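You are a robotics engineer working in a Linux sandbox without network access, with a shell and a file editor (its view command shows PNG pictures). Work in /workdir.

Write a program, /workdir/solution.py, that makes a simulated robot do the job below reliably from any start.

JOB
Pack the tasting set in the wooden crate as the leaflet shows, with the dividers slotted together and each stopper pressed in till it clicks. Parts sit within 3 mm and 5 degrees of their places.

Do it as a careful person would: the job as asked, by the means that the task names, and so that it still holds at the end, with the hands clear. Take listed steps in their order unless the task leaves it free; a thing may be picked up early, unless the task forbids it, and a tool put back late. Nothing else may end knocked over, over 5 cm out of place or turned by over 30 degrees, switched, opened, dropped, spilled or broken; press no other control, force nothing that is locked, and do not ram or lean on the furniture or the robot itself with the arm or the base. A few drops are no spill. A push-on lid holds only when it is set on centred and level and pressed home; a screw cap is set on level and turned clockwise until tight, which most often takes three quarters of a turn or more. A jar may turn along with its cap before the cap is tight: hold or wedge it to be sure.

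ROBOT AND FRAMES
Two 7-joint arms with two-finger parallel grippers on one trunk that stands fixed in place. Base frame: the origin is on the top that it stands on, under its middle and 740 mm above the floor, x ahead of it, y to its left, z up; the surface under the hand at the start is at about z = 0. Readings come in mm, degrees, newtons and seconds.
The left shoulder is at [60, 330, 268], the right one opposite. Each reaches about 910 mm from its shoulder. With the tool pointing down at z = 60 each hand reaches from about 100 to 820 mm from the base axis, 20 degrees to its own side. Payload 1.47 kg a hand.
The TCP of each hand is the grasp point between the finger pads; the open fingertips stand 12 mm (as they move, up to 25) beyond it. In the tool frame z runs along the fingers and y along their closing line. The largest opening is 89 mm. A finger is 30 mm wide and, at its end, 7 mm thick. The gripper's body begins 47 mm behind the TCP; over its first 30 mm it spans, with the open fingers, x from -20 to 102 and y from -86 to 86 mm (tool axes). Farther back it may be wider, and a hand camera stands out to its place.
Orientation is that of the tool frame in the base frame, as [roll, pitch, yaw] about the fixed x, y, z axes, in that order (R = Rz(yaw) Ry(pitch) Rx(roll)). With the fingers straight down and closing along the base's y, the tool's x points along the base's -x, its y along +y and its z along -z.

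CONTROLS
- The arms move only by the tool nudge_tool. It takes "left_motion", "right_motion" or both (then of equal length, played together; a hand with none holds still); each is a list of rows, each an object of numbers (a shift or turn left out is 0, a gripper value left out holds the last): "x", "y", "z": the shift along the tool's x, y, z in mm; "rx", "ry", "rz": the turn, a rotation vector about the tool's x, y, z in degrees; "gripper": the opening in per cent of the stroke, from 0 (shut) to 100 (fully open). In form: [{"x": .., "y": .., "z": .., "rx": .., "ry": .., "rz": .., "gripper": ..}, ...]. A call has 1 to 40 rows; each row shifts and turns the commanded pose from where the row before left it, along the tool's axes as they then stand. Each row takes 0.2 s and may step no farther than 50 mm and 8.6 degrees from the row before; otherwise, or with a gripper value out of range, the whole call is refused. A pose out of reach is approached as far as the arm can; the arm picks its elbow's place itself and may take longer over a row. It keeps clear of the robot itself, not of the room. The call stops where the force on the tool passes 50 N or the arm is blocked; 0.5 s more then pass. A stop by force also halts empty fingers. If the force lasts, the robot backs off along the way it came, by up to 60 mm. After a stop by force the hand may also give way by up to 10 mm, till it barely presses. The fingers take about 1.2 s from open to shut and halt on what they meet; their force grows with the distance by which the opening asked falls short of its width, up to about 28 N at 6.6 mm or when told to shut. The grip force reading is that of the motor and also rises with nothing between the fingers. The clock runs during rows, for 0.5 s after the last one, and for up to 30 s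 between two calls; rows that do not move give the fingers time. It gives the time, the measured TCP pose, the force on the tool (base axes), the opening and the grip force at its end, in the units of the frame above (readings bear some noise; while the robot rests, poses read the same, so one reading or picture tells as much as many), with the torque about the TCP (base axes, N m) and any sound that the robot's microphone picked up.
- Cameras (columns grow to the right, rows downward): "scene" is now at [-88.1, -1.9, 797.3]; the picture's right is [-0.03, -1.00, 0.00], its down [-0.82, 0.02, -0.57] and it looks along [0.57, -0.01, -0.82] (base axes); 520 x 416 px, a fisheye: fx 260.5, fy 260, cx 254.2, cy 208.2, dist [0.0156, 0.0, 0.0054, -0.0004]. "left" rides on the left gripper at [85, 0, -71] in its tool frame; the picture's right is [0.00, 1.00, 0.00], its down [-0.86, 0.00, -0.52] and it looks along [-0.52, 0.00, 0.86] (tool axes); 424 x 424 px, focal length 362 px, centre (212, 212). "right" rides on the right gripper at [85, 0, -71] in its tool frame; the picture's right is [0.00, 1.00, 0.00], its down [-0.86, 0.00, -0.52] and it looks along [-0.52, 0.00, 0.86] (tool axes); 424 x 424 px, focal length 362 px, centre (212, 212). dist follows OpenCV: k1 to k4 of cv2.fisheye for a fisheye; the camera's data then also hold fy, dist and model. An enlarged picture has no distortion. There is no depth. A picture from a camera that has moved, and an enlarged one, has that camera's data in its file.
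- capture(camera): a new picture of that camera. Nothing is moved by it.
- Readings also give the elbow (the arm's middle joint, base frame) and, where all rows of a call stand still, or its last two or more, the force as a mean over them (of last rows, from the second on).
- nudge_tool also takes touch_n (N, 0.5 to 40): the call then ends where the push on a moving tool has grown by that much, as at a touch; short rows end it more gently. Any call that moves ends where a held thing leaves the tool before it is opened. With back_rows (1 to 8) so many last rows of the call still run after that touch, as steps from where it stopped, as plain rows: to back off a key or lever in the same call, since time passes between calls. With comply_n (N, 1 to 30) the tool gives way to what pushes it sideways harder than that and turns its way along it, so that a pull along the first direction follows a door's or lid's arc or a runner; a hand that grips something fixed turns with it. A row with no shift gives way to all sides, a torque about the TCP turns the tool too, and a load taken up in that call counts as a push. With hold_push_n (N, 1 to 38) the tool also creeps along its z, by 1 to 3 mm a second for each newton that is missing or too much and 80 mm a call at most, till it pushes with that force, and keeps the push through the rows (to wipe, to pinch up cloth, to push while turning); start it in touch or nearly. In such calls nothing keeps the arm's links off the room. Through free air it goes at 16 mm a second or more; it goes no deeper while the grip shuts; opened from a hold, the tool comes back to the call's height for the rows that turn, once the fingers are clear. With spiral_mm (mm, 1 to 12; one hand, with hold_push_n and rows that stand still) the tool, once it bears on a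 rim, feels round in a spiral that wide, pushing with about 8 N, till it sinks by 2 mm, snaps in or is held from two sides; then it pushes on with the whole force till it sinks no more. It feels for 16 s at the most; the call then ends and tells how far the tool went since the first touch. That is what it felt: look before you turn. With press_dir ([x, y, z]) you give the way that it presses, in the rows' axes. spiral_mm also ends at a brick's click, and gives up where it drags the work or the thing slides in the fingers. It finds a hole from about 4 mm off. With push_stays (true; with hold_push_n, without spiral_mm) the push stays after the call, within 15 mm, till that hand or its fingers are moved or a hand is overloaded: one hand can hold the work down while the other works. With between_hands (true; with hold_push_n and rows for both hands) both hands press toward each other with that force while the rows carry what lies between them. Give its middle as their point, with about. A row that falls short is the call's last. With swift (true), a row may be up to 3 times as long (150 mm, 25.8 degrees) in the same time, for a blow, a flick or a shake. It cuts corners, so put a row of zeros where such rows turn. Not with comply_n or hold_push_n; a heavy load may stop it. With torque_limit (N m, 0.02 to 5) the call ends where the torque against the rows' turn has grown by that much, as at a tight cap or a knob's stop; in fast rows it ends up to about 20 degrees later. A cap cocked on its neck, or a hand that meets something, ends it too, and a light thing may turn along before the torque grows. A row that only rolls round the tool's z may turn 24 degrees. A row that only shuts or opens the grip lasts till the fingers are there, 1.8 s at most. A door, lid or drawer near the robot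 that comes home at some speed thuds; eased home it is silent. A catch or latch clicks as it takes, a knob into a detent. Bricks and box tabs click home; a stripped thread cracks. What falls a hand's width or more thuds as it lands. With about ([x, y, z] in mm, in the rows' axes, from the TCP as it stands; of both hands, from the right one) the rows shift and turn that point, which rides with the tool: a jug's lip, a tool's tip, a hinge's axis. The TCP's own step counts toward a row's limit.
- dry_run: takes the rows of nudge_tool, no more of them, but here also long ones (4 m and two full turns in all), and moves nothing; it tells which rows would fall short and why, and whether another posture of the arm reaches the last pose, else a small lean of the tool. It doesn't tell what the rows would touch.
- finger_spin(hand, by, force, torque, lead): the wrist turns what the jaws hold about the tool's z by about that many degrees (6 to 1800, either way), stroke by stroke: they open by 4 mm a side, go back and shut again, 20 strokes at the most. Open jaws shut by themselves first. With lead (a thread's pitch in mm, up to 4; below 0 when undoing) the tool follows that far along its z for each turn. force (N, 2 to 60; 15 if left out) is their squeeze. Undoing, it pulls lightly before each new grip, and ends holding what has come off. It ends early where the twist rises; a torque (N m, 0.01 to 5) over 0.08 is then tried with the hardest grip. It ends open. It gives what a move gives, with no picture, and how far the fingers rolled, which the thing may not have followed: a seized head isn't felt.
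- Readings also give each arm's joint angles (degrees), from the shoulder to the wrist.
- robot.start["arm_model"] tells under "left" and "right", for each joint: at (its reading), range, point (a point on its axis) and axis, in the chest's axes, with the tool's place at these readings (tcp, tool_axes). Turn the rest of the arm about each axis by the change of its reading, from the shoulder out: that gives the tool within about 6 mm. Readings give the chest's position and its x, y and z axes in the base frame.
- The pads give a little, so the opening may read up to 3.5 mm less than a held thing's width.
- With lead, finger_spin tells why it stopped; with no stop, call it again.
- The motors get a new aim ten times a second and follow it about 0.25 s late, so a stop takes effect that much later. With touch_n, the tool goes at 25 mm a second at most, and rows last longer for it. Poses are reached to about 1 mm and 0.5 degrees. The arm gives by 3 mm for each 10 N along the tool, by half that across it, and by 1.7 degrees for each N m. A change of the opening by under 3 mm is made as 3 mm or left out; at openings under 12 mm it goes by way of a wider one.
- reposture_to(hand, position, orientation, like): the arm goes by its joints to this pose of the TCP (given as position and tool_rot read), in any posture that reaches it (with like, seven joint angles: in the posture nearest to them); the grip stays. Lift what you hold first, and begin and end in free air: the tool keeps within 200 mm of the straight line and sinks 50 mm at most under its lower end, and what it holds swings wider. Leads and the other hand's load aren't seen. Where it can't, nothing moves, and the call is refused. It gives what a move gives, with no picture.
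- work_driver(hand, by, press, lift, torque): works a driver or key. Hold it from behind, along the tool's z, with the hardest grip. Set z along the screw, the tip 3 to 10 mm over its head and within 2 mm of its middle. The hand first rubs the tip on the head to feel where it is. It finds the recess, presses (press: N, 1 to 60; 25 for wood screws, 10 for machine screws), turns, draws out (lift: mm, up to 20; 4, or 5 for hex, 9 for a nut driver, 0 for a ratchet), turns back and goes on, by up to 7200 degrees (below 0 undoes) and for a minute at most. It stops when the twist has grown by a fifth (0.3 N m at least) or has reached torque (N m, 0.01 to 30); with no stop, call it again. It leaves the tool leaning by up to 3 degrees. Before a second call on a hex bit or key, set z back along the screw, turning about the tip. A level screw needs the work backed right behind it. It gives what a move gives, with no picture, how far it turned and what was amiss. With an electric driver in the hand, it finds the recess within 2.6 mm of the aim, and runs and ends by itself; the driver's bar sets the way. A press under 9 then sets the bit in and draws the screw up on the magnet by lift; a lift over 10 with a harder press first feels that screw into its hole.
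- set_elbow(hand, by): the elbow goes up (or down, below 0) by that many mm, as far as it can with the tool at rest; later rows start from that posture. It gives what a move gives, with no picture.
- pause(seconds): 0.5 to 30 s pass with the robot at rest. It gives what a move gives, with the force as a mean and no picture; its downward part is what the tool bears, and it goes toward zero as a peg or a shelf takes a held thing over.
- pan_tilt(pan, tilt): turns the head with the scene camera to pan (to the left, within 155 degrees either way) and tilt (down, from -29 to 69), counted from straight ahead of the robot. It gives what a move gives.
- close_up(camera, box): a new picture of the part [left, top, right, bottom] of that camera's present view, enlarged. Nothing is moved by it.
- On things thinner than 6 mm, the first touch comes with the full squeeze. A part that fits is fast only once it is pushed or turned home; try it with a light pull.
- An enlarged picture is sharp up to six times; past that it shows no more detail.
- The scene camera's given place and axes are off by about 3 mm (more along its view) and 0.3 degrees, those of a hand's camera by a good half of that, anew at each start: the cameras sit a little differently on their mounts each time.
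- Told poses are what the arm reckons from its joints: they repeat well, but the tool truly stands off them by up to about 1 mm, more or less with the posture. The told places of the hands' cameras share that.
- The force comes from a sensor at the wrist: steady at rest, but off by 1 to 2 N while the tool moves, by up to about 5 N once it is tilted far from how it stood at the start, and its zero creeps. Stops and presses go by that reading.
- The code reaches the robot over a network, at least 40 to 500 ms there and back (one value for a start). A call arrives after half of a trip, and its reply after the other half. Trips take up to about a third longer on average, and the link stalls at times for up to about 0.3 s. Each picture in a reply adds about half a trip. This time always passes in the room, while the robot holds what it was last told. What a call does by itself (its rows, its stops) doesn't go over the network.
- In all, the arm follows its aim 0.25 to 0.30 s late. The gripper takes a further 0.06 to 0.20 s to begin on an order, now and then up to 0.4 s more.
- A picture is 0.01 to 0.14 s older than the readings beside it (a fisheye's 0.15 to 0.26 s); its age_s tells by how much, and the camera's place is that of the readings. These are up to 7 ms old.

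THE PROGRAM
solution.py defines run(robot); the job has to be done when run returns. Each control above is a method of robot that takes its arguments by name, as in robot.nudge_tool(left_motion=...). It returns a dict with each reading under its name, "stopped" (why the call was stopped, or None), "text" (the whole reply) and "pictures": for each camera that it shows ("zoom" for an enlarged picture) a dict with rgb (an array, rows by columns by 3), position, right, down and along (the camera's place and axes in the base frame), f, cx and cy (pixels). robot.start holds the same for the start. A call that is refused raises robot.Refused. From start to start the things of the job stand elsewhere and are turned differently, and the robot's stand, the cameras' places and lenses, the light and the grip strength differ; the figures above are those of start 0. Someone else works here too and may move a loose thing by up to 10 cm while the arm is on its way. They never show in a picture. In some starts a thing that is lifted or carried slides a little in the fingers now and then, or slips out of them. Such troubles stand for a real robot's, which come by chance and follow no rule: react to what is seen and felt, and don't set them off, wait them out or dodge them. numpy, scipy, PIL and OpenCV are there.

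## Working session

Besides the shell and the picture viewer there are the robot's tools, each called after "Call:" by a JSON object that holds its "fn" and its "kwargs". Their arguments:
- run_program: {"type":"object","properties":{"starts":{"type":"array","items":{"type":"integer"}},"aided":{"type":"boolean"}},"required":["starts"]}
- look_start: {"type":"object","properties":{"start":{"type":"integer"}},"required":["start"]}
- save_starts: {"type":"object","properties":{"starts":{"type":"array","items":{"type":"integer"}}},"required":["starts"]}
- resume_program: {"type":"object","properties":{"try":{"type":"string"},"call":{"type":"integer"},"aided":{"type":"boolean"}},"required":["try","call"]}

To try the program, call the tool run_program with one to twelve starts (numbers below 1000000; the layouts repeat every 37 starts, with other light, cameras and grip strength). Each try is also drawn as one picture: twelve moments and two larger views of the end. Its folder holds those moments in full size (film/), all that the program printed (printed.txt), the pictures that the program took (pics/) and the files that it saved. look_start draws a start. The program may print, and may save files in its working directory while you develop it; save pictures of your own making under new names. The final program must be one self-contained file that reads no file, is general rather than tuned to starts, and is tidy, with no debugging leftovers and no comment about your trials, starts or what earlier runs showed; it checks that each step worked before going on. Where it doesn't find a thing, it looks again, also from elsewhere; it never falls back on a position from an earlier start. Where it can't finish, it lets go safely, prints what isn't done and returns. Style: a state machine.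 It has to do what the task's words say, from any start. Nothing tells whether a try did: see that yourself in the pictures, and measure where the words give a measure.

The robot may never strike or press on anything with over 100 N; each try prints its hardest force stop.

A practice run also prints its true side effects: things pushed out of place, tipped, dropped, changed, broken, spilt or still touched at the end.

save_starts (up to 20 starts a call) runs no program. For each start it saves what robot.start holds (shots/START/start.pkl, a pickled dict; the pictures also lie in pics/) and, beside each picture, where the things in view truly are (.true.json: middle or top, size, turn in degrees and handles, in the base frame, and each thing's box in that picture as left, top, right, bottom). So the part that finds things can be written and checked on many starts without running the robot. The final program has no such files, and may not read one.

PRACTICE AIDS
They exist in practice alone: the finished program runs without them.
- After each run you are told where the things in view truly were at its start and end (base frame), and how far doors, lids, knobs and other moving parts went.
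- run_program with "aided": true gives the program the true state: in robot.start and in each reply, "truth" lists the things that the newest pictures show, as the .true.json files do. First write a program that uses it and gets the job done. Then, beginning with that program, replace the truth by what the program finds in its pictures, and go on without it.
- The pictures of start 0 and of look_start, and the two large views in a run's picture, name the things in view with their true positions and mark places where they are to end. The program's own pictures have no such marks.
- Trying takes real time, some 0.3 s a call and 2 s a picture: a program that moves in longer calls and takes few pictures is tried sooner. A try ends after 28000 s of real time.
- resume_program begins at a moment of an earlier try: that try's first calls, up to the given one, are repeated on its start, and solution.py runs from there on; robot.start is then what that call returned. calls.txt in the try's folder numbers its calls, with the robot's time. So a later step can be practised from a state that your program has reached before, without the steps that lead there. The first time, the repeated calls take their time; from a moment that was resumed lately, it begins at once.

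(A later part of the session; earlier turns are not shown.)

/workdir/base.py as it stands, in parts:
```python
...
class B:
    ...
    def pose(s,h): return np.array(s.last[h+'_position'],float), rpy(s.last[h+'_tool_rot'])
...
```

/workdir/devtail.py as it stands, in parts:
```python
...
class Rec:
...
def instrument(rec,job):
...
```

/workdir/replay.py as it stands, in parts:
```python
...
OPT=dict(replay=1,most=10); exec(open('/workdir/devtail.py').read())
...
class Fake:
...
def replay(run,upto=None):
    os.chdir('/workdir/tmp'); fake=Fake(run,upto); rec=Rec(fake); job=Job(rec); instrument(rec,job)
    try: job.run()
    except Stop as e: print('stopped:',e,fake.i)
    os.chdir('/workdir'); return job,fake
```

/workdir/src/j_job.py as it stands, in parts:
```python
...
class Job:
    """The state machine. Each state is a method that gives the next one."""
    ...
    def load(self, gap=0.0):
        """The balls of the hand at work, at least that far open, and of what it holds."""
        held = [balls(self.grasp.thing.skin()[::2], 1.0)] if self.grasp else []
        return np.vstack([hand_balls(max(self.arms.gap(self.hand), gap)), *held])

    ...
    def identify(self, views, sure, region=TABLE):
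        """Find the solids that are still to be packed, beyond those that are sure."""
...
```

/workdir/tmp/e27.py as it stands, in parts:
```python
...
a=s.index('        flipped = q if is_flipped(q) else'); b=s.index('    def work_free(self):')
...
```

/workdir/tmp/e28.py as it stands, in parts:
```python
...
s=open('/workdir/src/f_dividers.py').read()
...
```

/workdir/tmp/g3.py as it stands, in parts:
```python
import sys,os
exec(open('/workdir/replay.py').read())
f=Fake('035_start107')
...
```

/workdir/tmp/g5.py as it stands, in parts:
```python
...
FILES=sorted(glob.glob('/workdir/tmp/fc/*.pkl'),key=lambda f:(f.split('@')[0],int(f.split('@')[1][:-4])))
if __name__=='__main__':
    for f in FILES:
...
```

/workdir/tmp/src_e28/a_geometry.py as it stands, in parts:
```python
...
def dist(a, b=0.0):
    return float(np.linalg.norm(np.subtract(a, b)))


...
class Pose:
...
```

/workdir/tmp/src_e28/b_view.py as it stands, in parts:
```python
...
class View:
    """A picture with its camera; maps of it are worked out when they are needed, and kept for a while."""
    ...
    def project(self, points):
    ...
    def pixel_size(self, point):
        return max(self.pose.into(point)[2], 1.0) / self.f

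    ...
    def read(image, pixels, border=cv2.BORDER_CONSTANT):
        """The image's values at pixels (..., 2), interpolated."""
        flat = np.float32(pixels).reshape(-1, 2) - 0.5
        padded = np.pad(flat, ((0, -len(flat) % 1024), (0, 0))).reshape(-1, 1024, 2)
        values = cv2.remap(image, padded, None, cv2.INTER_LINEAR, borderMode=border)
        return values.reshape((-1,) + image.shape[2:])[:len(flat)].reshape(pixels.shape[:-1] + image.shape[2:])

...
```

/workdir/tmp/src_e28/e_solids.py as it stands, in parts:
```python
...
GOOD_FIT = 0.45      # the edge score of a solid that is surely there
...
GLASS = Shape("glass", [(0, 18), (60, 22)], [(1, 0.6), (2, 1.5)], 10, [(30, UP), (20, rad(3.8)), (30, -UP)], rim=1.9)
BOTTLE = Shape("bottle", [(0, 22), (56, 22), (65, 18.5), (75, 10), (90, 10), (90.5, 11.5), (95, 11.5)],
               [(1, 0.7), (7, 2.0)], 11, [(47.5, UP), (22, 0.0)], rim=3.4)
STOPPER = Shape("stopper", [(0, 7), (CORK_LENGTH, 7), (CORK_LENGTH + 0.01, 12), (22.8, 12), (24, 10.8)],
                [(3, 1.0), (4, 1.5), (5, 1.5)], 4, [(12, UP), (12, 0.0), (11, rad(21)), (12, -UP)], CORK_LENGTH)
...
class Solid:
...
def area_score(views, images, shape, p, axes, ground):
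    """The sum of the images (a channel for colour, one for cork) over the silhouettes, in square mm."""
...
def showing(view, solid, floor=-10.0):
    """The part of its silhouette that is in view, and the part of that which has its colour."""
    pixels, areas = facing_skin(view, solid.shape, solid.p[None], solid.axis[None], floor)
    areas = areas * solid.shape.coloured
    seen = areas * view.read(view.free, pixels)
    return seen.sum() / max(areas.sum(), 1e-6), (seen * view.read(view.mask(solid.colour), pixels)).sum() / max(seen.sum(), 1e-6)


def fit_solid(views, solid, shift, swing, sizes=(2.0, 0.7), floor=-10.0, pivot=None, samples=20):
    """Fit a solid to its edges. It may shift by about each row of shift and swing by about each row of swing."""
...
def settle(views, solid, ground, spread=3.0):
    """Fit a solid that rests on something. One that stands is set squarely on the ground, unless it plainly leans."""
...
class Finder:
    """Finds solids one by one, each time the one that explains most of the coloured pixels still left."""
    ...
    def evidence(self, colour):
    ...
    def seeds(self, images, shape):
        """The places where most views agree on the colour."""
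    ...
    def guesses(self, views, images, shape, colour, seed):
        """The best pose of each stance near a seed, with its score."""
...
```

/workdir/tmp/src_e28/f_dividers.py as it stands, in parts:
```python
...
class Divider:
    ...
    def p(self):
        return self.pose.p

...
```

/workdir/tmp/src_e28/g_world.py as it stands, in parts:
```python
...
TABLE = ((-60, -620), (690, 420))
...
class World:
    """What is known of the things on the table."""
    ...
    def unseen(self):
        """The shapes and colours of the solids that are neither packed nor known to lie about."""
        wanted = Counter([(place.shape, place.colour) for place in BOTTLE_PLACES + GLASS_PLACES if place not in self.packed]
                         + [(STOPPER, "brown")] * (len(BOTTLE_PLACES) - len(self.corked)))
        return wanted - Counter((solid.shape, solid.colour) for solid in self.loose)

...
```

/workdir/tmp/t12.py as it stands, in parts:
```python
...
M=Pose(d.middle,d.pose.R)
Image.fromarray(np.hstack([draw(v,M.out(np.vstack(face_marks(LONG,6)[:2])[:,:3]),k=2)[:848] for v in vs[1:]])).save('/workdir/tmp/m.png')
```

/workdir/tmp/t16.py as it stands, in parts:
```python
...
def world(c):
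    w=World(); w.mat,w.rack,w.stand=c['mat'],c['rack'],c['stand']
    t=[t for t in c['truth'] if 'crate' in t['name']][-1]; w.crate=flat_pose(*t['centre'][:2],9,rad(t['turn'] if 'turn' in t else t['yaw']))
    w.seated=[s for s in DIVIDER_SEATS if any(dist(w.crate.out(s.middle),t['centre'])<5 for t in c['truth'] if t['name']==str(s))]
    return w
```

```bash
cd /workdir && head -60 runs/038_start173/log.txt | cut -c1-200 | grep -v -E "drift|REPOST" | head -50; cat replay.py; cat devtail.py | head -120
```

```text
0/0 STATE begin cpu 0
11/32 STATE survey cpu 1
16/35   crate find_crate [367.5  73.9] -90.0 q0.62 [array([365.,  80.])]
16/35   mat [357.8  72.7] q0.35
47/90   crate survey [365.3  79. ] -90.1 q0.59 [array([365.,  80.])]
47/90 STATE take_stock cpu 6
47/90   identify 8 views; unseen [] 
      blue bottle [ 385.6 -397.2   24.6] ax [0.06, -0.99, 0.11] q0.64 err [-0.4 -2.2 -2.4] tilt 84 
      blue glass [ 356.6 -156.8   39. ] ax [0.0, 0.0, 1.0] q0.55 err [-0.4 -0.8  0. ] tilt 0 
      blue glass [ 241.8 -128.1   39. ] ax [0.0, 0.0, 1.0] q0.62 err [-0.2 -1.1  0. ] tilt 0 
      blue glass [ 463.2 -277.5   39. ] ax [0.0, 0.0, 1.0] q0.55 err [ 0.2 -1.5  0. ] tilt 0 
      green glass [ 150.5 -237.    18.8] ax [-1.0, -0.0, 0.07] q0.65 err [ 0.5 -1.  -1.2] tilt 86 
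      green glass [356.7 -92.8  39. ] ax [0.0, 0.0, 1.0] q0.55 err [-0.3 -0.8  0. ] tilt 0 
      green glass [ 502.7 -212.2   39. ] ax [0.0, 0.0, 1.0] q0.55 err [ 58.7 -56.2   0. ] tilt 0 
      green bottle [ 444.  -155.7   58.4] ax [0.1, 0.13, 0.99] q0.34 err [-59.   56.3   1.4] tilt 0 
      orange bottle [ 248.9 -376.2   21.5] ax [-0.08, -1.0, -0.01] q0.56 err [-0.1 -1.2 -0.5] tilt 90 
      orange glass [ 356.9 -221.2   39. ] ax [0.0, 0.0, 1.0] q0.56 err [ -87.1 -129.2    0. ] tilt 0 
      orange glass [ 102.  -106.6   30. ] ax [0.0, 0.0, 1.0] q0.50 err [-342.   -14.6   -9. ] tilt 0 
      orange glass [443.4 -93.1  39. ] ax [0.0, 0.0, 1.0] q0.55 err [-0.6 -1.1  0. ] tilt 0 
      stopper [187.9 -17.5  12. ] ax [0.0, 0.0, 1.0] q0.50  
      stopper [227.3  78.6  24. ] ax [0.0, 0.0, 1.0] q0.58  
      stopper [227.5 133.6  24. ] ax [0.0, 0.0, 1.0] q0.59 
105/199   identify 20 views; unseen [] 
      green bottle [ 442.6 -157.1   55. ] ax [0.02, 0.36, 0.93] q0.25 err [-60.4  54.9  -2. ] tilt 0 
      stopper [188.2 -16.3  13.1] ax [-0.01, 0.0, 1.0] q0.55  
      stopper [227.3  79.8  24. ] ax [0.0, 0.0, 1.0] q0.53  
      stopper [227.1 134.5  24. ] ax [0.0, 0.0, 1.0] q0.54 
105/199 STATE find_rack cpu 21
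125/243   rack ['short divider [284.8 338.1   9. ] yaw -89.7', 'short divider [324.6 338.    9. ] yaw -89.8', 'short divider [364.7 338.3   9. ] yaw -89.6', 'long divider [404.5 346.8   9. ] yaw -89.8
125/243 STATE choose cpu 22
125/243   plan long divider [444.5 347.2   9. ] yaw -89.8 left b0 w3 c0/4/4 lean 0/0 way [0. 0. 1.] to long divider [336.8  79.   63. ] yaw -90.1
125/243 STATE take cpu 22
132/252   div long divider [444.9 347.2   9. ] yaw -89.8 q [0.29, 0.48] err [-0.1 -0.8 -0.5] tilt 0
134/258   gap 2.6
137/261 STATE carry cpu 22
143/267   crate sight_crate [364.9  77.6] -89.7 q0.58 [array([365.,  80.])]
143/267 STATE seat_divider cpu 22
147/281   lower 0.1 xy [-0.4 -0.3] F [0.3, 0.3, 0.6]
151/288 STATE tamp_divider cpu 22
155/294   gap 0.0
160/303   lower 0.2 xy [-0.1 -0.5] F [0.4, -0.4, 0.7]
162/306 STATE choose cpu 22
162/306   plan long divider [404.5 346.8   9. ] yaw -89.8 left b0 w3 c0/0/0 lean 0/0 way [0. 0. 1.] to long divider [393.4  78.6  63. ] yaw -89.9
162/306 STATE take cpu 22
170/314   div long divider [404.9 346.8   9. ] yaw -89.8 q [0.3, 0.49] err [-0.1 -1.2 -0.5] tilt 0
173/321   gap 2.6
176/324 STATE carry cpu 23
183/331   crate sight_crate [364.8  78.7] -90.0 q0.62 [array([365.,  80.])]
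183/331   crate sight_crate [364.5  77.8] -89.9 q0.59 [array([365.,  80.])]
183/331 STATE seat_divider cpu 23
"replay(run, upto): runs the present src against a recorded try; stops (raising Stop) at call number upto or where the calls diverge"
import sys,os,glob,pickle; sys.path.insert(0,'/workdir')
exec(open('/workdir/dev.py').read())
OPT=dict(replay=1,most=10); exec(open('/workdir/devtail.py').read())
class Stop(BaseException): pass
class Fake:
    class Refused(Exception): pass
    def __init__(s,run,upto=None):
        s.dir='/workdir/runs/'+run if os.path.isdir('/workdir/runs/'+run) else glob.glob('/workdir/runs/%s*'%run)[0]; s.start,s.calls=pickle.load(open(s.dir+'/calls.pkl','rb')); s.i=0; s.upto=upto
        s.files=sorted((f for f in glob.glob(s.dir+'/pics/*.png') if not os.path.basename(f).startswith('000')),key=lambda f:int(os.path.basename(f).split('_')[0]))
        s.pic={}; k=0
        for i,(n,kw,r) in enumerate(s.calls):
            if isinstance(r,dict) and r.get('pictures'):
                for c in r['pictures']:
                    if k<len(s.files): s.pic[i,c]=s.files[k]
                    k+=1
    def reply(s,i):
        r=dict(s.calls[i][2])
        if r.get('pictures'): r['pictures']={c:dict(v,rgb=np.array(Image.open(s.pic[i,c]).convert('RGB'))) for c,v in r['pictures'].items()}
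        return r
    def __getattr__(s,name):
        def call(**kw):
            if s.i==s.upto or s.i>=len(s.calls): raise Stop('end')
            n,k,r=s.calls[s.i]
            if n!=name: raise Stop('diverged at %d: %s was %s'%(s.i,name,n))
            s.i+=1
            if isinstance(r,str): raise s.Refused(r)
            return s.reply(s.i-1)
        return call
def replay(run,upto=None):
    os.chdir('/workdir/tmp'); fake=Fake(run,upto); rec=Rec(fake); job=Job(rec); instrument(rec,job)
    try: job.run()
    except Stop as e: print('stopped:',e,fake.i)
    os.chdir('/workdir'); return job,fake
import pickle, time, traceback
np.set_printoptions(precision=1,suppress=True,linewidth=200)
class Rec:
    def __init__(s,robot):
        s.r=robot; s.start=robot.start; s.Refused=robot.Refused; s.calls=[]; s.truth=None; s.clock=0; s.f=open('log.txt','w'); s.wall=0
        if 'left' not in (s.start.get('pictures') or {}): s.start=dict(s.start,pictures={c:robot.capture(camera=c)['pictures'][c] for c in ('scene','left','right')})
        s.first=s.strip(s.start,True)
    def strip(s,r,keep=False):
        r=dict(r)
        if r.get('pictures') and not keep: r['pictures']={k:{a:b for a,b in v.items() if a!='rgb'} for k,v in r['pictures'].items()}
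        return r
    def log(s,*a): print('%d/%.0f'%(len(s.calls),s.clock),*a,file=s.f,flush=True)
    def __getattr__(s,name):
        def call(**kw):
            try: r=getattr(s.r,name)(**kw)
            except s.Refused as e:
                s.calls.append((name,kw,str(e))); s.log('REFUSED',name,e); raise
            s.calls.append((name,kw,s.strip(r))); s.clock=r.get('clock',s.clock)
            if r.get('truth'): s.truth=r['truth']
            if name=='dry_run' and 'every row is in reach' not in r['text']: s.log('  DRY',r['text'][:300].replace('\n',' '))
            if name=='reposture_to': s.log('  REPOSTURE',kw['hand'])
            if 'heard' in r.get('text',''): s.log('  ',[l for l in r['text'].split('\n') if 'heard' in l])
            return r
        return call
LAST=[0]
def instrument(rec,job):
    G=globals()
    def near(x):
        name=str(x).replace('glass','shot glass')
        p=x.p+(22.5*Z if isinstance(x,Divider) else 0)
        c=[t for t in rec.truth or [] if t['name']==name]
        if not c: return ''
        t=min(c,key=lambda t:dist(t['centre'],p)); return 'err %s tilt %s'%(p-t['centre'],t.get('tilt'))
    def d(x): return '%s %s'%(x,x.p)+(' yaw %.1f'%np.degrees(x.pose.yaw) if isinstance(x,Divider) else ' ax %s'%np.round(x.axis,2).tolist())
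    def hook(owner,name,after):
        f=owner[name] if isinstance(owner,dict) else getattr(owner,name); f=getattr(f,'orig',f)
        def g(*a,**k):
            r=f(*a,**k); after(r,*a,**k); return r
        g.__name__=name; g.orig=f
        if isinstance(owner,dict): owner[name]=g
        else: setattr(owner,name,g)
    def state(name):
        f=getattr(job,name)
        def g():
            rec.log('STATE',name,'cpu %.0f'%time.process_time())
            if OPT.get('stop')==name: return None
            if name=='recover' and job.troubles>OPT.get('most',4): return None
            try: return f()
            except Trouble as e: rec.log('TROUBLE',name,e); raise
        g.__name__=name; setattr(job,name,g)
    for n in 'begin survey take_stock find_rack find_fallen hand_over withdraw choose take carry seat_divider seat_solid seat_stopper set_down drag push centre tamp_divider press_stopper review recover'.split():
        if hasattr(job,n): state(n)
    import sys
    caller=lambda: sys._getframe(3).f_code.co_name
    hook(G,'fit_crate',lambda r,*a,**k: (r[1]<0.4 or caller()!='sight_crate' or any(dist(t['centre'][:2],r[0].p[:2])>1.3 for t in rec.truth or [] if 'crate' in t['name'])) and rec.log('  crate',caller(),r[0].p[:2],'%.1f q%.2f'%(np.degrees(r[0].yaw),r[1]),[np.array(t['centre'][:2]) for t in rec.truth or [] if 'crate' in t['name']]))
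    hook(G,'find_mat',lambda r,*a,**k: rec.log('  mat',r[0].p[:2],'q%.2f'%r[1]))
    DV=[]; hook(G,'fit_divider',lambda r,*a,**k: DV.append(round(r[1],2)))
    hook(job,'find_again',lambda r,x: isinstance(x,Divider) and not x.fallen and rec.log('  div',d(r),'q',DV[-2:],near(r)))
    hook(G,'find_dividers',lambda r,*a,**k: rec.log('  rack',[d(x) for x in r]))
    hook(G,'fit_solid',lambda r,v,x,*a,**k: not LAST.__setitem__(0,r[1]) and caller() not in ('settle','sight_packed') and caller()!='sight_grasp' and sys._getframe(3).f_code.co_name!='take_stock' and rec.log('  fit',caller(),d(r[0]),'moved',r[0].p-x.p,'%.0fdeg q%.2f'%(np.degrees(math.acos(min(1,r[0].axis@x.axis))),r[1]),near(r[0])))
    hook(job,'identify',lambda r,v,sure,*a: rec.log('  identify',len(v),'views; unseen',[(s.name,c) for s,c in job.world.unseen()],*['\n      %s q%.2f %s'%(d(x),x.fit,near(x)) for x in job.world.loose if x not in sure]))
    def dv(x): return '%s mid %s tilt %.0f along %s %s'%(x,x.middle,np.degrees(np.arccos(x.pose.R[2,2])),x.pose.R[:,0].round(2).tolist(),min(['%05.1f true %s tilt %s'%(dist(t['centre'],x.middle),t['centre'],t.get('tilt')) for t in rec.truth or [] if t['name']==str(x)]+['999']))
    hook(G,'search_fallen',lambda r,*a: rec.log('  fallen',dv(r[0]),'q%.2f'%r[1]))
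    hook(G,'fit_fallen',lambda r,v,x,*a: caller()!='max' and sys._getframe(2).f_code.co_name!='<genexpr>' and rec.log('  refit',dv(r[0]),'by',r[0].middle-x.middle,'%.0fdeg q%.2f'%(np.degrees(x.pose.angle_to(r[0].pose)),r[1])))
    def rescue(p,thing,goal): rec.log('  rescue',p and '%s w%.0f c%.0f/%.0f/%.0f tool %s z %s way %s'%(p.hand,p.grasp.width,p.grasp.cost,p.pick.cost,p.put.cost,p.pick.pose.p,p.pick.pose.R[:,2].round(2).tolist(),p.pick.way))
    hook(job.planner,'rescue_plan',rescue); hook(job.planner,'push_plan',rescue)
    hook(job,'feel_along',lambda r,*a: sys._getframe(2).f_code.co_name=='seize' and rec.log('  felt %.1f'%r))
    if OPT.get('drop'): exec('dropper(rec,job)',G,dict(rec=rec,job=job))
    def plan(p,thing,stages):
        rec.log('  plan',d(thing),p and '%s b%.0f w%.0f c%.0f/%.0f/%.0f lean %.0f/%.0f way %s to %s'%(p.hand,0 if isinstance(thing,Divider) else np.degrees(math.atan2(p.grasp.thing.axis[0],-p.grasp.thing.axis[2])),p.grasp.width,p.grasp.cost,p.pick.cost,p.put.cost,*[np.degrees(np.arccos(-x.pose.R[2,2].clip(-1,1))) for x in (p.pick,p.put)],p.pick.way,d(p.put.target)))
    hook(job.planner,'best_plan',plan)
    hook(job.planner,'drag_plan',lambda p,t: plan(p,t,0))
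    hook(job.planner,'route',lambda r,h,g,*a: r is None and rec.log('  NO ROUTE',job.arms.tool(h).p,g.p))
    def trav(r,pose,q=None,*a,**k):
        h=job.hand; q=posture(h,pose.p,pose.R)[0] if q is None else q; e=np.degrees(job.arms.joints(h)-q)
        if not r: rec.log('  NO WAY',pose.p)
        elif dist(forward(h,q)[2][3],job.arms.readings[h+'_elbow'])>70 or abs(e[6])>60: rec.log('  drift',h,e.round(),np.degrees(q).round())
    hook(job,'try_travel',trav)
    hook(job,'lower',lambda r,*a,**k: rec.log('  lower %.1f'%r,'xy',(job.arms.tool(job.hand).p-a[0].pose.p)[:2],'F',job.arms.readings[job.hand+'_wrist_force']))
    hook(job.arms,'shift',lambda r,h,s: s and caller() in ('seat','press_stopper') and rec.log('  shift',s[0],job.arms.tool(h).p,'F',job.arms.force(h)))
    hook(job,'sink_to',lambda r,*a: caller()=='seat' and rec.log('  sink %.1f'%r))
    def inhand(r,v):
        if job.grasp and not job.grasp.edgewise:
            x=job.grasp.thing.moved(job.arms.tool(job.hand)); ch=dist(job.grasp.thing.p,job.plan.grasp.thing.p)
            c=[t for t in rec.truth or [] if t['name']==str(x).replace('glass','shot glass')]; p=x.p+(22.5*Z if isinstance(x,Divider) else 0)
            e=min([dist(t['centre'],p) for t in c]+[99])
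            if ch>2.5 or 2.5<e<25: rec.log('  HELD',d(x),'changed %.1f'%ch,near(x),'gap',job.arms.gap(job.hand))
    hook(job,'sight_grasp',inhand)
    hook(job.arms,'grip',lambda r,h,g: g==0 and rec.log('  gap',job.arms.gap(h)))
    hook(job,'sight_packed',lambda r,v,p: rec.log('  offset',p,(r.p-p.p)[:2],'q%.2f'%LAST[0],near(r.moved(job.world.crate))) if r else rec.log('  UNSEEN',p,len(v),'views q%.2f'%LAST[0]))
def dropper(rec,job):
    nth,kind=OPT['drop'][min(OPT['drop'],key=lambda x:abs(x-rec.start['left_position'][0]))]; count=[0]; carry=job.carry; choose=job.choose
    def c():
        count[0]+=job.tries['seat',job.place]==0 and job.is_at(job.plan.pick.above)
        if count[0]!=nth: return carry()
        count[0]=99; a=job.arms; h=job.hand; t=a.tool(h); rec.log('DROP',nth,kind)
        if kind[0]=='rack': a.move(h,[t.shifted([kind[1],0,0]),Pose(t.p+[kind[1],0,kind[2]-70],turn(rad(kind[3])*Y)@t.R)],15.)
        else:
            put=job.put_station().above; mid=t.towards(put,kind[1]).shifted([kind[2],0,0]); mid=Pose(mid.p,about_z(rad(kind[5] if len(kind)>5 else 0))@turn(rad(kind[3])*job.grasp.thing.moved(mid).pose.R[:,0])@mid.R)
            a.move(h,[t.at_height(160),mid.at_height(160),mid.at_height(kind[4])])
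        a.grip(h,60); a.move(h,[a.tool(h).at_height(170)]); a.grip(h,0); raise Trouble('dropped')
    def ch(): return choose() if len(job.world.seated)<max(nth,OPT.get('upto',0)) or job.world.missing_lengths() or any(d.fallen for d in job.world.dividers) else None
    c.__name__='carry'; ch.__name__='choose'; job.carry=c; job.choose=ch
def run(robot):
    rec=Rec(robot); job=Job(rec); instrument(rec,job)
    try: job.run()
    except Exception: traceback.print_exc(); rec.log(traceback.format_exc())
    finally:
        if not OPT.get('replay'): pickle.dump((rec.first,rec.calls),open('calls.pkl','wb'))
        print('calls',len(rec.calls),'clock',rec.clock,'cpu %.0f'%time.process_time())
```

```bash
cd /workdir && cat > tmp/h1.py <<'EOF'
exec(open('/workdir/replay.py').read())
job,fake=replay('038_start173',47)
views=job.views; w=job.world
tiles=[]
P=np.array([503.,-212,57])
b=Solid(BOTTLE,'green',P,Z); g=Solid(GLASS,'green',np.array([503.,-212,39]),Z)
for v in views:
    c=v.project(P); r=90/v.pixel_size(P)
    print(v.pose.p,[ '%.2f'%fit_solid([v],s,1.0*np.eye(3)[:2],[])[1] for s in (b,g)],showing(v,b),showing(v,g))
    M=np.float32([[150/r,0,150-150/r*c[0]],[0,150/r,150-150/r*c[1]]])
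    im=cv2.warpAffine(np.uint8(v.rgb*(0.6+0.4*v.free[...,None])),M,(300,300))
    tiles.append(im)
Image.fromarray(np.vstack([np.hstack(tiles[:4]),np.hstack(tiles[4:8])])).save('tmp/m.png')
print([settle(views,s,w.ground)[1] for s in (b,g)])
f=Finder(views,w.ground,TABLE); ev=f.evidence('green')
print([area_score(views,ev,s.shape,s.p[None],s.axis[None],w.ground) for s in (b,g)])
for seed in f.seeds(ev,GLASS)[:5]:
    print(seed,[(round(float(a)),s.shape.name,s.p,s.axis) for sh in (GLASS,BOTTLE) for a,s in f.guesses(views,ev,sh,'green',seed)])
EOF
python3 tmp/h1.py 2>&1 | cut -c1-900
```

```text
stopped: end 47
Traceback (most recent call last):
  File "/workdir/tmp/h1.py", line 9, in <module>
    print(v.pose.p,[ '%.2f'%fit_solid([v],s,1.0*np.eye(3)[:2],[])[1] for s in (b,g)],showing(v,b),showing(v,g))
                            ~~~~~~~~~^^^^^^^^^^^^^^^^^^^^^^^^^^^^
  File "<string>", line 38, in g
  File "<string>", line 60, in <lambda>
ValueError: call stack is not deep enough
```

View /workdir/tmp/m.png

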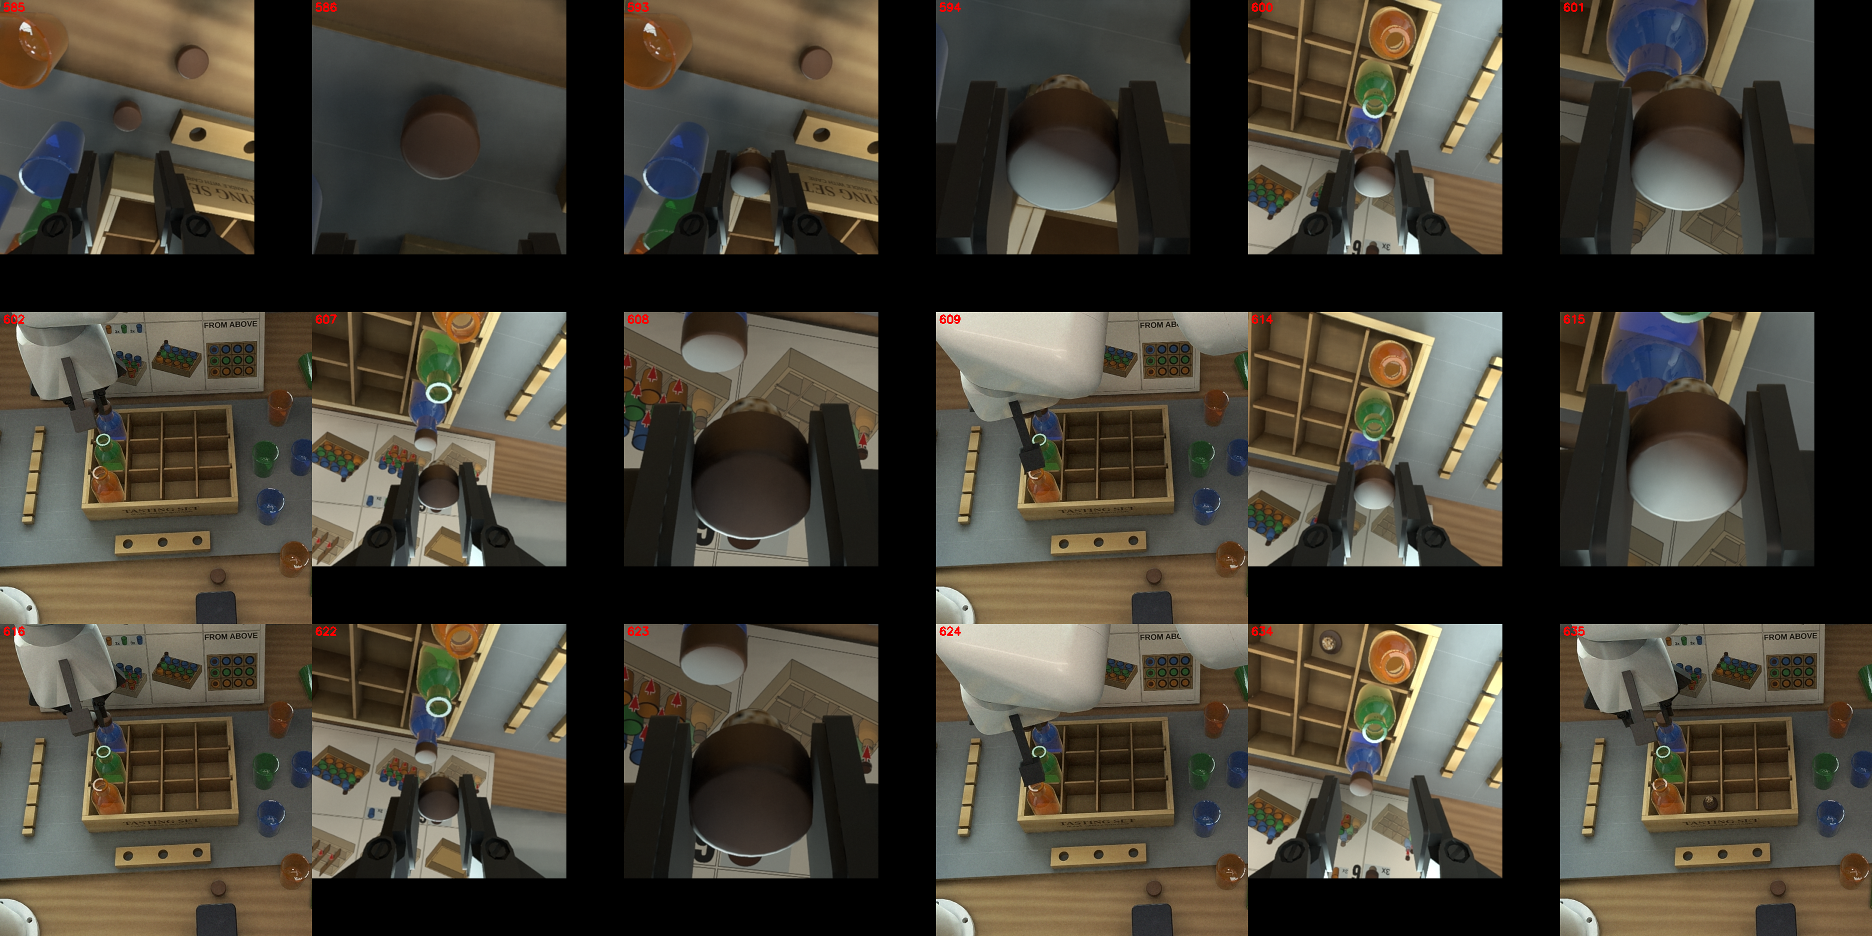

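```bash
cd /workdir && python3 - <<'EOF'
s=open('replay.py').read()
s=s.replace("    os.chdir('/workdir'); return job,fake","    for n,f in list(globals().items()):\n        if callable(f) and hasattr(f,'orig'): globals()[n]=f.orig\n    os.chdir('/workdir'); return job,fake")
open('replay.py','w').write(s)
EOF
rm tmp/m.png; python3 tmp/h1.py 2>&1 | cut -c1-900
```

```text
stopped: end 47
[ 221.  -599.2  430.4] ['0.00', '0.00'] (np.float64(0.0), np.float64(0.0)) (np.float64(0.0), np.float64(0.0))
[ 618.3 -329.3  429.2] ['0.20', '0.53'] (np.float64(1.0), np.float64(0.6476038138848651)) (np.float64(1.0), np.float64(0.7679414311705883))
[539.4 -18.9 429.6] ['0.49', '0.54'] (np.float64(0.8142367247386938), np.float64(0.8559341539434085)) (np.float64(0.9169399485489784), np.float64(0.9704512991854516))
[329.6 130.7 429.3] ['0.00', '0.00'] (np.float64(0.0), np.float64(0.0)) (np.float64(0.0), np.float64(0.0))
[ 329.3 -129.4  429.7] ['0.00', '0.00'] (np.float64(0.0), np.float64(0.0)) (np.float64(0.0), np.float64(0.0))
[ 399.  -419.3  429.5] ['0.00', '0.00'] (np.float64(0.08551144789233431), np.float64(0.8109625218410461)) (np.float64(0.05946336188783373), np.float64(1.0))
[-95.2  -0.4 788.9] ['0.00', '0.00'] (np.float64(0.0), np.float64(0.0)) (np.float64(0.0), np.float64(0.0))
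[-95.2  -0.4 788.9] ['0.71', '0.66'] (np.float64(1.0), np.float64(0.925972126850018)) (np.float64(1.0), np.float64(0.9752659002280659))
[0.41347427950535687, 0.5527115195683325]
[array([6127.3]), array([5817.6])]
[ 138. -235.   24.] [(5419, 'glass', array([ 150.3, -237.8,   30. ]), array([ 0., -0.,  1.])), (9917, 'glass', array([ 147.5, -236.8,   20. ]), array([ 1. , -0. ,  0.1])), (9826, 'glass', array([ 149.1, -238. ,   20. ]), array([-1. , -0. ,  0.1])), (6112, 'glass', array([ 151.4, -235.6,   30. ]), array([ 0., -0., -1.])), (5865, 'bottle', array([ 150.1, -235.7,   47.5]), array([0., 0., 1.])), (7752, 'bottle', array([ 127.8, -235.8,   22. ]), array([-1.,  0.,  0.])), (6733, 'bottle', array([ 157.4, -236.8,   22. ]), array([ 1., -0.,  0.]))]
[358. -92.  33.] [(8726, 'glass', array([359.8, -94.8,  39. ]), array([0., 0., 1.])), (5384, 'glass', array([363.5, -94.2,  29. ]), array([ 1. , -0.1,  0.1])), (5531, 'glass', array([362.3, -93.2,  29. ]), array([-1. ,  0.2,  0.1])), (7239, 'glass', array([354.1, -95.9,  39. ]), array([ 0.,  0., -1.])), (7276, 'bottle', array([350.2, -91.1,  56.5]), array([0., 0., 1.])), (2953, 'bottle', array([346.2, -95.7,  31. ]), array([-1. ,  0.1,  0. ])), (3575, 'bottle', array([383.8, -92.5,  31. ]), array([1. , 0.1, 0. ]))]
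[ 501. -213.   33.] [(6097, 'glass', array([ 501.1, -213.1,   39. ]), array([ 0., -0.,  1.])), (4425, 'glass', array([ 502. , -213.1,   29. ]), array([-0.7,  0.7,  0.1])), (4319, 'glass', array([ 497.8, -206.1,   29. ]), array([ 0.7, -0.7,  0.1])), (5691, 'glass', array([ 501.6, -213.1,   39. ]), array([ 0., -0., -1.])), (6176, 'bottle', array([ 503.6, -215.1,   56.5]), array([ 0., -0.,  1.])), (4953, 'bottle', array([ 470.1, -181. ,   31. ]), array([ 0.7, -0.7,  0. ])), (4845, 'bottle', array([ 490.1, -198.6,   31. ]), array([-0.8,  0.7,  0. ]))]
[ 440.5 -158.    33. ] [(6378, 'glass', array([ 442.8, -158.9,   39. ]), array([ 0., -0.,  1.])), (3832, 'glass', array([ 453.6, -159.7,   29. ]), array([ 0.9, -0.3,  0.1])), (3818, 'glass', array([ 450.1, -159.4,   29. ]), array([-0.9,  0.4,  0.1])), (5061, 'glass', array([ 440.7, -158. ,   39. ]), array([ 0., -0., -1.])), (4973, 'bottle', array([ 445.7, -160.3,   56.5]), array([ 0., -0.,  1.])), (5231, 'bottle', array([ 473.6, -182.9,   31. ]), array([-0.7,  0.7,  0. ])), (4789, 'bottle', array([ 464.7, -181.2,   31. ]), array([ 0.7, -0.7,  0. ]))]
```

View /workdir/tmp/m.png

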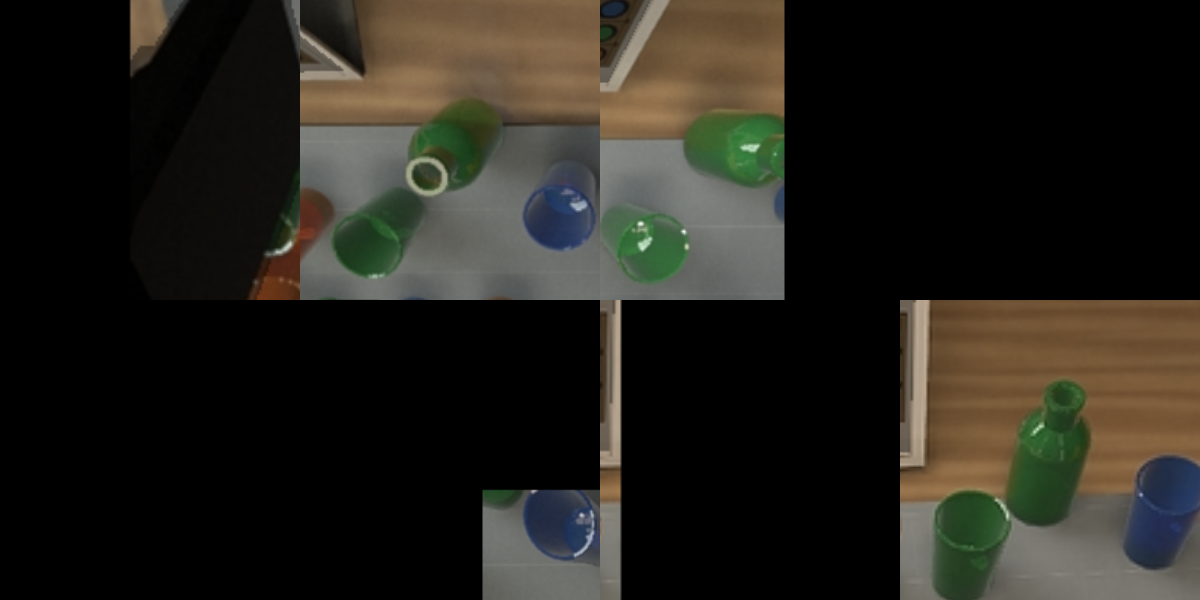

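```bash
cd /workdir && for r in 038_start166 038_start168 038_start170 038_start172 037_start126 037_start146; do echo == $r; grep -B4 -E "TROUBLE take the.*(isn't seen|get hold)" runs/$r/log.txt | grep -v -E "STATE|REPOST|drift" | cut -c1-210; done
```

```text
== 038_start166
718/1271   plan stopper [235.1 -66.2  21. ] ax [0.0, 0.0, 1.0] right b0 w24 c0/4/0 lean 0/0 way [0. 0. 1.] to stopper [366.1 115.4 120. ] ax [0.0, 0.0, 1.0]
725/1279   fit track stopper [234.6 -64.6  21. ] ax [0.0, 0.0, 1.0] moved [-0.5  1.6  0. ] 0deg q0.32 
726/1279   fit track stopper [227.2 -57.5  21. ] ax [0.0, 0.0, 1.0] moved [-7.9  8.7  0. ] 0deg q0.19 
726/1279 TROUBLE take the stopper isn't seen where it was
--
880/1517   plan green glass [ 357.4 -141.9   39. ] ax [0.0, 0.0, 1.0] right b0 w44 c0/1/4 lean 0/0 way [0. 0. 1.] to green glass [367.6  59.1  46. ] ax [0.0, 0.0, 1.0]
886/1524   fit track green glass [ 357.4 -141.2   39. ] ax [0.0, 0.0, 1.0] moved [0.  0.7 0. ] 0deg q0.65 err [0.4 0.8 0. ] tilt 0
891/1534   gap 0.0
892/1536 TROUBLE take the fingers didn't get hold of the green glass
== 038_start168
582/1056   plan stopper [221.2  31.3  22.8] ax [-0.02, 0.0, 1.0] right b0 w24 c0/4/0 lean 1/0 way [0. 0. 1.] to stopper [423.4 214.3 120. ] ax [0.0, 0.0, 1.0]
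589/1066   fit track stopper [221.1  31.3  22.8] ax [-0.02, 0.0, 1.0] moved [-0.1 -0.   0. ] 0deg q0.64 
591/1073   gap 0.0
592/1075 TROUBLE take the fingers didn't get hold of the stopper
== 038_start170
378/616   plan blue bottle [ 535.4 -392.2   19.1] ax [-0.96, 0.29, -0.01] right b-90 w44 c2/4/4 lean 1/0 way [0. 0. 1.] to blue bottle [ 560. -385.   23.] ax [0.0, 1.0, 0.0]
384/625   fit track blue bottle [ 536.8 -392.5   19.1] ax [-0.96, 0.29, -0.01] moved [ 1.4 -0.3  0. ] 0deg q0.21 err [190.8  65.5 -37.9] tilt 0
385/625   fit track blue bottle [ 536.5 -392.8   19.1] ax [-0.98, 0.2, -0.01] moved [ 1.1 -0.6  0. ] 5deg q0.23 err [190.5  65.2 -37.9] tilt 0
385/625 TROUBLE take the blue bottle isn't seen where it was
--
470/771   plan blue bottle [ 535.2 -392.2   18.9] ax [-0.96, 0.29, -0.03] right b90 w44 c2/11/3 lean 2/0 way [0. 0. 1.] to blue bottle [ 455. -520.   23.] ax [-1.0, 0.0, 0.0]
478/795   fit track blue bottle [ 535.4 -392.5   18.9] ax [-0.95, 0.31, -0.03] moved [ 0.2 -0.3  0. ] 1deg q0.24 err [189.4  65.5 -38.1] tilt 0
479/795   fit track blue bottle [ 535.1 -394.    18.9] ax [-0.98, 0.21, -0.03] moved [-0.1 -1.9  0. ] 5deg q0.20 err [189.1  64.  -38.1] tilt 0
479/795 TROUBLE take the blue bottle isn't seen where it was
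--
615/1022   fit track orange bottle [ 269.7 -541.8   21. ] ax [-0.02, -1.0, 0.06] moved [ 0.5 -2.7  0. ] 2deg q0.34 err [-0.3 -0.8 -1. ] tilt 90
616/1022   fit track orange bottle [ 267.5 -541.8   21. ] ax [-0.05, -1.0, 0.06] moved [-1.6 -2.7  0. ] 4deg q0.31 err [-2.5 -0.8 -1. ] tilt 90
616/1022 TROUBLE take the orange bottle isn't seen where it was
== 038_start172
847/1450   plan orange glass [ 470. -370.   30.] ax [0.0, 0.0, 1.0] right b0 w44 c0/4/8 lean 0/0 way [0. 0. 1.] to orange glass [258.4  -5.6  46. ] ax [0.0, 0.0, 1.0]
853/1458   fit track orange glass [ 472.3 -371.3   30. ] ax [0.0, 0.0, 1.0] moved [ 2.3 -1.3  0. ] 0deg q0.07 err [ 214.3 -479.3  -15. ] tilt 0
854/1458   fit track orange glass [ 469.9 -361.9   30. ] ax [0.0, 0.0, 1.0] moved [-0.1  8.1  0. ] 0deg q0.09 err [ 211.9 -469.9  -15. ] tilt 0
854/1458 TROUBLE take the orange glass isn't seen where it was
== 037_start126
447/731   plan orange bottle [  57.8 -454.    22.6] ax [0.17, -0.98, -0.07] right b60 w44 c2/10/18 lean 34/60 way [0. 0. 1.] to orange bottle [ 530.  -520.    48.5] ax [0.0, 0.0, 1.0]
455/747   fit track orange bottle [  54.8 -445.1   22.6] ax [0.21, -0.98, -0.07] moved [-3.   8.9  0. ] 3deg q0.32 err [-3.2  9.9  0.6] tilt 90
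456/747   fit track orange bottle [  57.8 -454.    22.6] ax [0.17, -0.98, -0.07] moved [0. 0. 0.] 0deg q0.00 err [-0.2  1.   0.6] tilt 90
456/747 TROUBLE take the orange bottle isn't seen where it was
== 037_start146
1047/1611   plan blue glass [ 556.8 -226.8   19.8] ax [1.0, 0.05, 0.03] right b90 w42 c1/8/4 lean 15/4 way [0. 0. 1.] to blue glass [ 410. -280.   30.] ax [0.0, 1.0, 0.07]
1054/1621   fit track blue glass [ 559.6 -227.6   19.8] ax [0.99, 0.15, 0.03] moved [ 2.8 -0.9  0. ] 5deg q0.09 err [-24.4  56.4  -0.2] tilt 86
1055/1621   fit track blue glass [ 558.5 -227.5   19.8] ax [1.0, 0.08, 0.03] moved [ 1.7 -0.7  0. ] 2deg q0.05 err [-25.5  56.5  -0.2] tilt 86
1055/1621 TROUBLE take the blue glass isn't seen where it was
```

```bash
cd /workdir && cat > tmp/h2.py <<'EOF'
"collect first-survey views of recorded runs into tmp/sv/"
import sys
exec(open('/workdir/replay.py').read())
os.makedirs('/workdir/tmp/sv',exist_ok=True)
runs=sorted(os.path.basename(os.path.dirname(f)) for f in glob.glob('/workdir/runs/0[23]*/calls.pkl'))
OPT['stop']='take_stock'
for run in runs[int(sys.argv[1])::2]:
    if os.path.exists('/workdir/tmp/sv/%s.pkl'%run): continue
    os.makedirs('/workdir/tmp/w'+sys.argv[1],exist_ok=True); os.chdir('/workdir/tmp/w'+sys.argv[1])
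    try:
        fake=Fake(run); rec=Rec(fake); job=Job(rec); instrument(rec,job); job.finish=lambda:None
        job.run()
    except (Stop,Exception) as e: print(run,'stop',str(e)[:40]); continue
    if not job.views: continue
    w=job.world; T={}
    for n,k,r in [(0,0,fake.start)]+fake.calls[:fake.i]:
        for t in (r.get('truth') or [] if isinstance(r,dict) else []): T[t['name'],tuple(np.round(np.array(t['centre'])/8))]=t
    pk=lambda p:(p.p,p.R)
    pickle.dump(dict(views=[dict(rgb=v.rgb,cast=v.cast,p=v.pose.p,R=v.pose.R,f=v.f,centre=v.centre,free=v.free.astype(np.uint8)) for v in job.views],world={k:pk(getattr(w,k)) for k in ('mat','crate','stand','leaflet')},truth=list(T.values())),open('/workdir/tmp/sv/%s.pkl'%run,'wb'))
EOF
(timeout 560 python3 tmp/h2.py 0 > tmp/h2_0.txt 2>&1 &); timeout 560 python3 tmp/h2.py 1 > tmp/h2_1.txt 2>&1; sleep 5; ls tmp/sv | wc -l; ls tmp/sv | tr '\n' ' '; cat tmp/h2_?.txt | wc -l; head -5 tmp/h2_0.txt; df -h /workdir | tail -1
```

```text
71
021_start0.pkl 022_start0.pkl 023_start0.pkl 024_start0.pkl 024_start3.pkl 024_start5.pkl 024_start6.pkl 025_start14.pkl 025_start16.pkl 025_start5.pkl 025_start7.pkl 026_start12.pkl 026_start13.pkl 026_start7.pkl 026_start8.pkl 027_start10.pkl 027_start12.pkl 027_start13.pkl 027_start16.pkl 027_start21.pkl 027_start26.pkl 027_start3.pkl 027_start9.pkl 028_start1.pkl 028_start15.pkl 028_start17.pkl 028_start18.pkl 028_start19.pkl 028_start6.pkl 028_start7.pkl 028_start8.pkl 029_start1.pkl 029_start15.pkl 029_start17.pkl 029_start18.pkl 029_start19.pkl 029_start20.pkl 029_start22.pkl 029_start8.pkl 030_start0.pkl 030_start13.pkl 030_start18.pkl 030_start19.pkl 030_start2.pkl 030_start20.pkl 030_start22.pkl 030_start4.pkl 035_start101.pkl 035_start102.pkl 035_start103.pkl 035_start104.pkl 035_start105.pkl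 035_start107.pkl 035_start109.pkl 035_start95.pkl 037_start112.pkl 037_start117.pkl 037_start118.pkl 037_start119.pkl 037_start126.pkl 037_start138.pkl 037_start142.pkl 037_start146.pkl 038_start165.pkl 038_start166.pkl 038_start167.pkl 038_start168.pkl 038_start170.pkl 038_start171.pkl 038_start172.pkl 038_start173.pkl 17
020_start0 stop diverged at 5: pause was nudge_tool
021_start1 stop diverged at 8: set_elbow was nudge_tool
022_start1 stop diverged at 8: set_elbow was nudge_tool
023_start2 stop diverged at 8: set_elbow was nudge_tool
025_start9 stop diverged at 9: set_elbow was nudge_tool
/dev/vda        252G  8.4G   73G  11% /
```

```bash
cd /workdir && cat > tmp/h3.py <<'EOF'
import sys,json,time
exec(open('/workdir/dev.py').read())
def mk(v):
    x=View(dict(rgb=v['rgb'],position=v['p'],right=v['R'][:,0],down=v['R'][:,1],along=v['R'][:,2],f=v['f'],cx=v['centre'][0],cy=v['centre'][1]),v['cast']); x.free=v['free'].astype(np.float32); return x
def load_sv(f):
    d=pickle.load(open(f,'rb')); job=Job.__new__(Job); job.world=w=World()
    for k,v in d['world'].items(): setattr(w,k,Pose(*v))
    lay=int(f.split('start')[1][:-4])%37; T=list(d['truth'])
    for j in glob.glob('/workdir/shots/%d/pics/*.true.json'%lay):
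        t=json.load(open(j)); T+=t if isinstance(t,list) else t.get('things',[])
    U=[]
    for t in T:
        if ('bottle' in t['name'] or 'glass' in t['name']) and all(dist(t['centre'],u['centre'])>8 for u in U): U.append(t)
    return job,[mk(v) for v in d['views']],U
if __name__=='__main__':
    n=0; t0=time.process_time(); low=0
    for f in sorted(glob.glob('/workdir/tmp/sv/*.pkl'))[int(sys.argv[1])::2]:
        job,views,T=load_sv(f); job.identify(views,[]); L=job.world.loose; n+=1; s=''
        for t in T:
            name=t['name'].replace('shot ',''); c=[x for x in L if str(x)==name]; x=min(c,key=lambda x:dist(x.p,t['centre'])) if c else None
            if x is None or dist(x.p,t['centre'])>7 or abs(np.degrees(x.tilt)-t.get('tilt',0))>15: s+=' [%s %s t%s: %s]'%(name,t['centre'],t.get('tilt'),x and '%.0f off t%.0f q%.2f'%(dist(x.p,t['centre']),np.degrees(x.tilt),x.fit))
        low+=sum(x.fit<GOOD_FIT for x in L if x.shape is not STOPPER)
        if s or job.world.unseen(): print(f[15:-4],[(a.name,b) for a,b in job.world.unseen()],s)
    print(n,'sets cpu %.0f'%(time.process_time()-t0),'low',low)
EOF
python3 -c "
import json,glob
f=glob.glob('/workdir/shots/3/pics/*.true.json')[0]; print(str(json.load(open(f)))[:300])"; (python3 tmp/h3.py 0 > tmp/h3_0.txt 2>&1 &); python3 tmp/h3.py 1 > tmp/h3_1.txt 2>&1; sleep 10; cat tmp/h3_?.txt | cut -c1-300
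```

```text
{'time_s': 0.0, 'things': [{'name': 'wooden crate', 'centre': [365.0, 30.0, 35.0], 'size': [245.0, 184.0, 52.0], 'yaw': -90.0, 'tilt': 0, 'foot_top_z': [9.0, 61.0], 'box': [262, 132, 348, 206]}, {'name': 'long divider', 'centre': [405.0, 298.0, 32.0], 'size': [231.0, 3.0, 45.0], 'yaw': -90.0, 'tilt'
/024_start6 []  [blue glass [85.0, -54.0, 30.0] t0: 11 off t166 q0.39]
/027_start26 []  [blue glass [182.0, -194.0, 34.0] t16: 5 off t0 q0.54]
/028_start6 []  [blue glass [85.0, -54.0, 30.0] t0: 11 off t165 q0.37]
/037_start117 []  [blue glass [85.0, -54.0, 30.0] t0: 9 off t166 q0.38]
/038_start173 []  [green bottle [503.0, -212.0, 57.0] t0: 82 off t10 q0.34] [green glass [444.0, -156.0, 39.0] t0: 81 off t0 q0.55]
36 sets cpu 356 low 10
/029_start22 []  [blue bottle [346.0, -458.0, 57.0] t0: 205 off t13 q0.38] [blue glass [145.0, -418.0, 30.0] t0: 205 off t0 q0.47]
/030_start22 []  [blue bottle [346.0, -458.0, 57.0] t0: 204 off t15 q0.38] [blue glass [145.0, -418.0, 30.0] t0: 205 off t0 q0.47]
/038_start170 []  [blue bottle [346.0, -458.0, 57.0] t0: 218 off t16 q0.40] [blue glass [554.0, -400.0, 19.0] t87: 117 off t0 q0.54]
35 sets cpu 352 low 9
```

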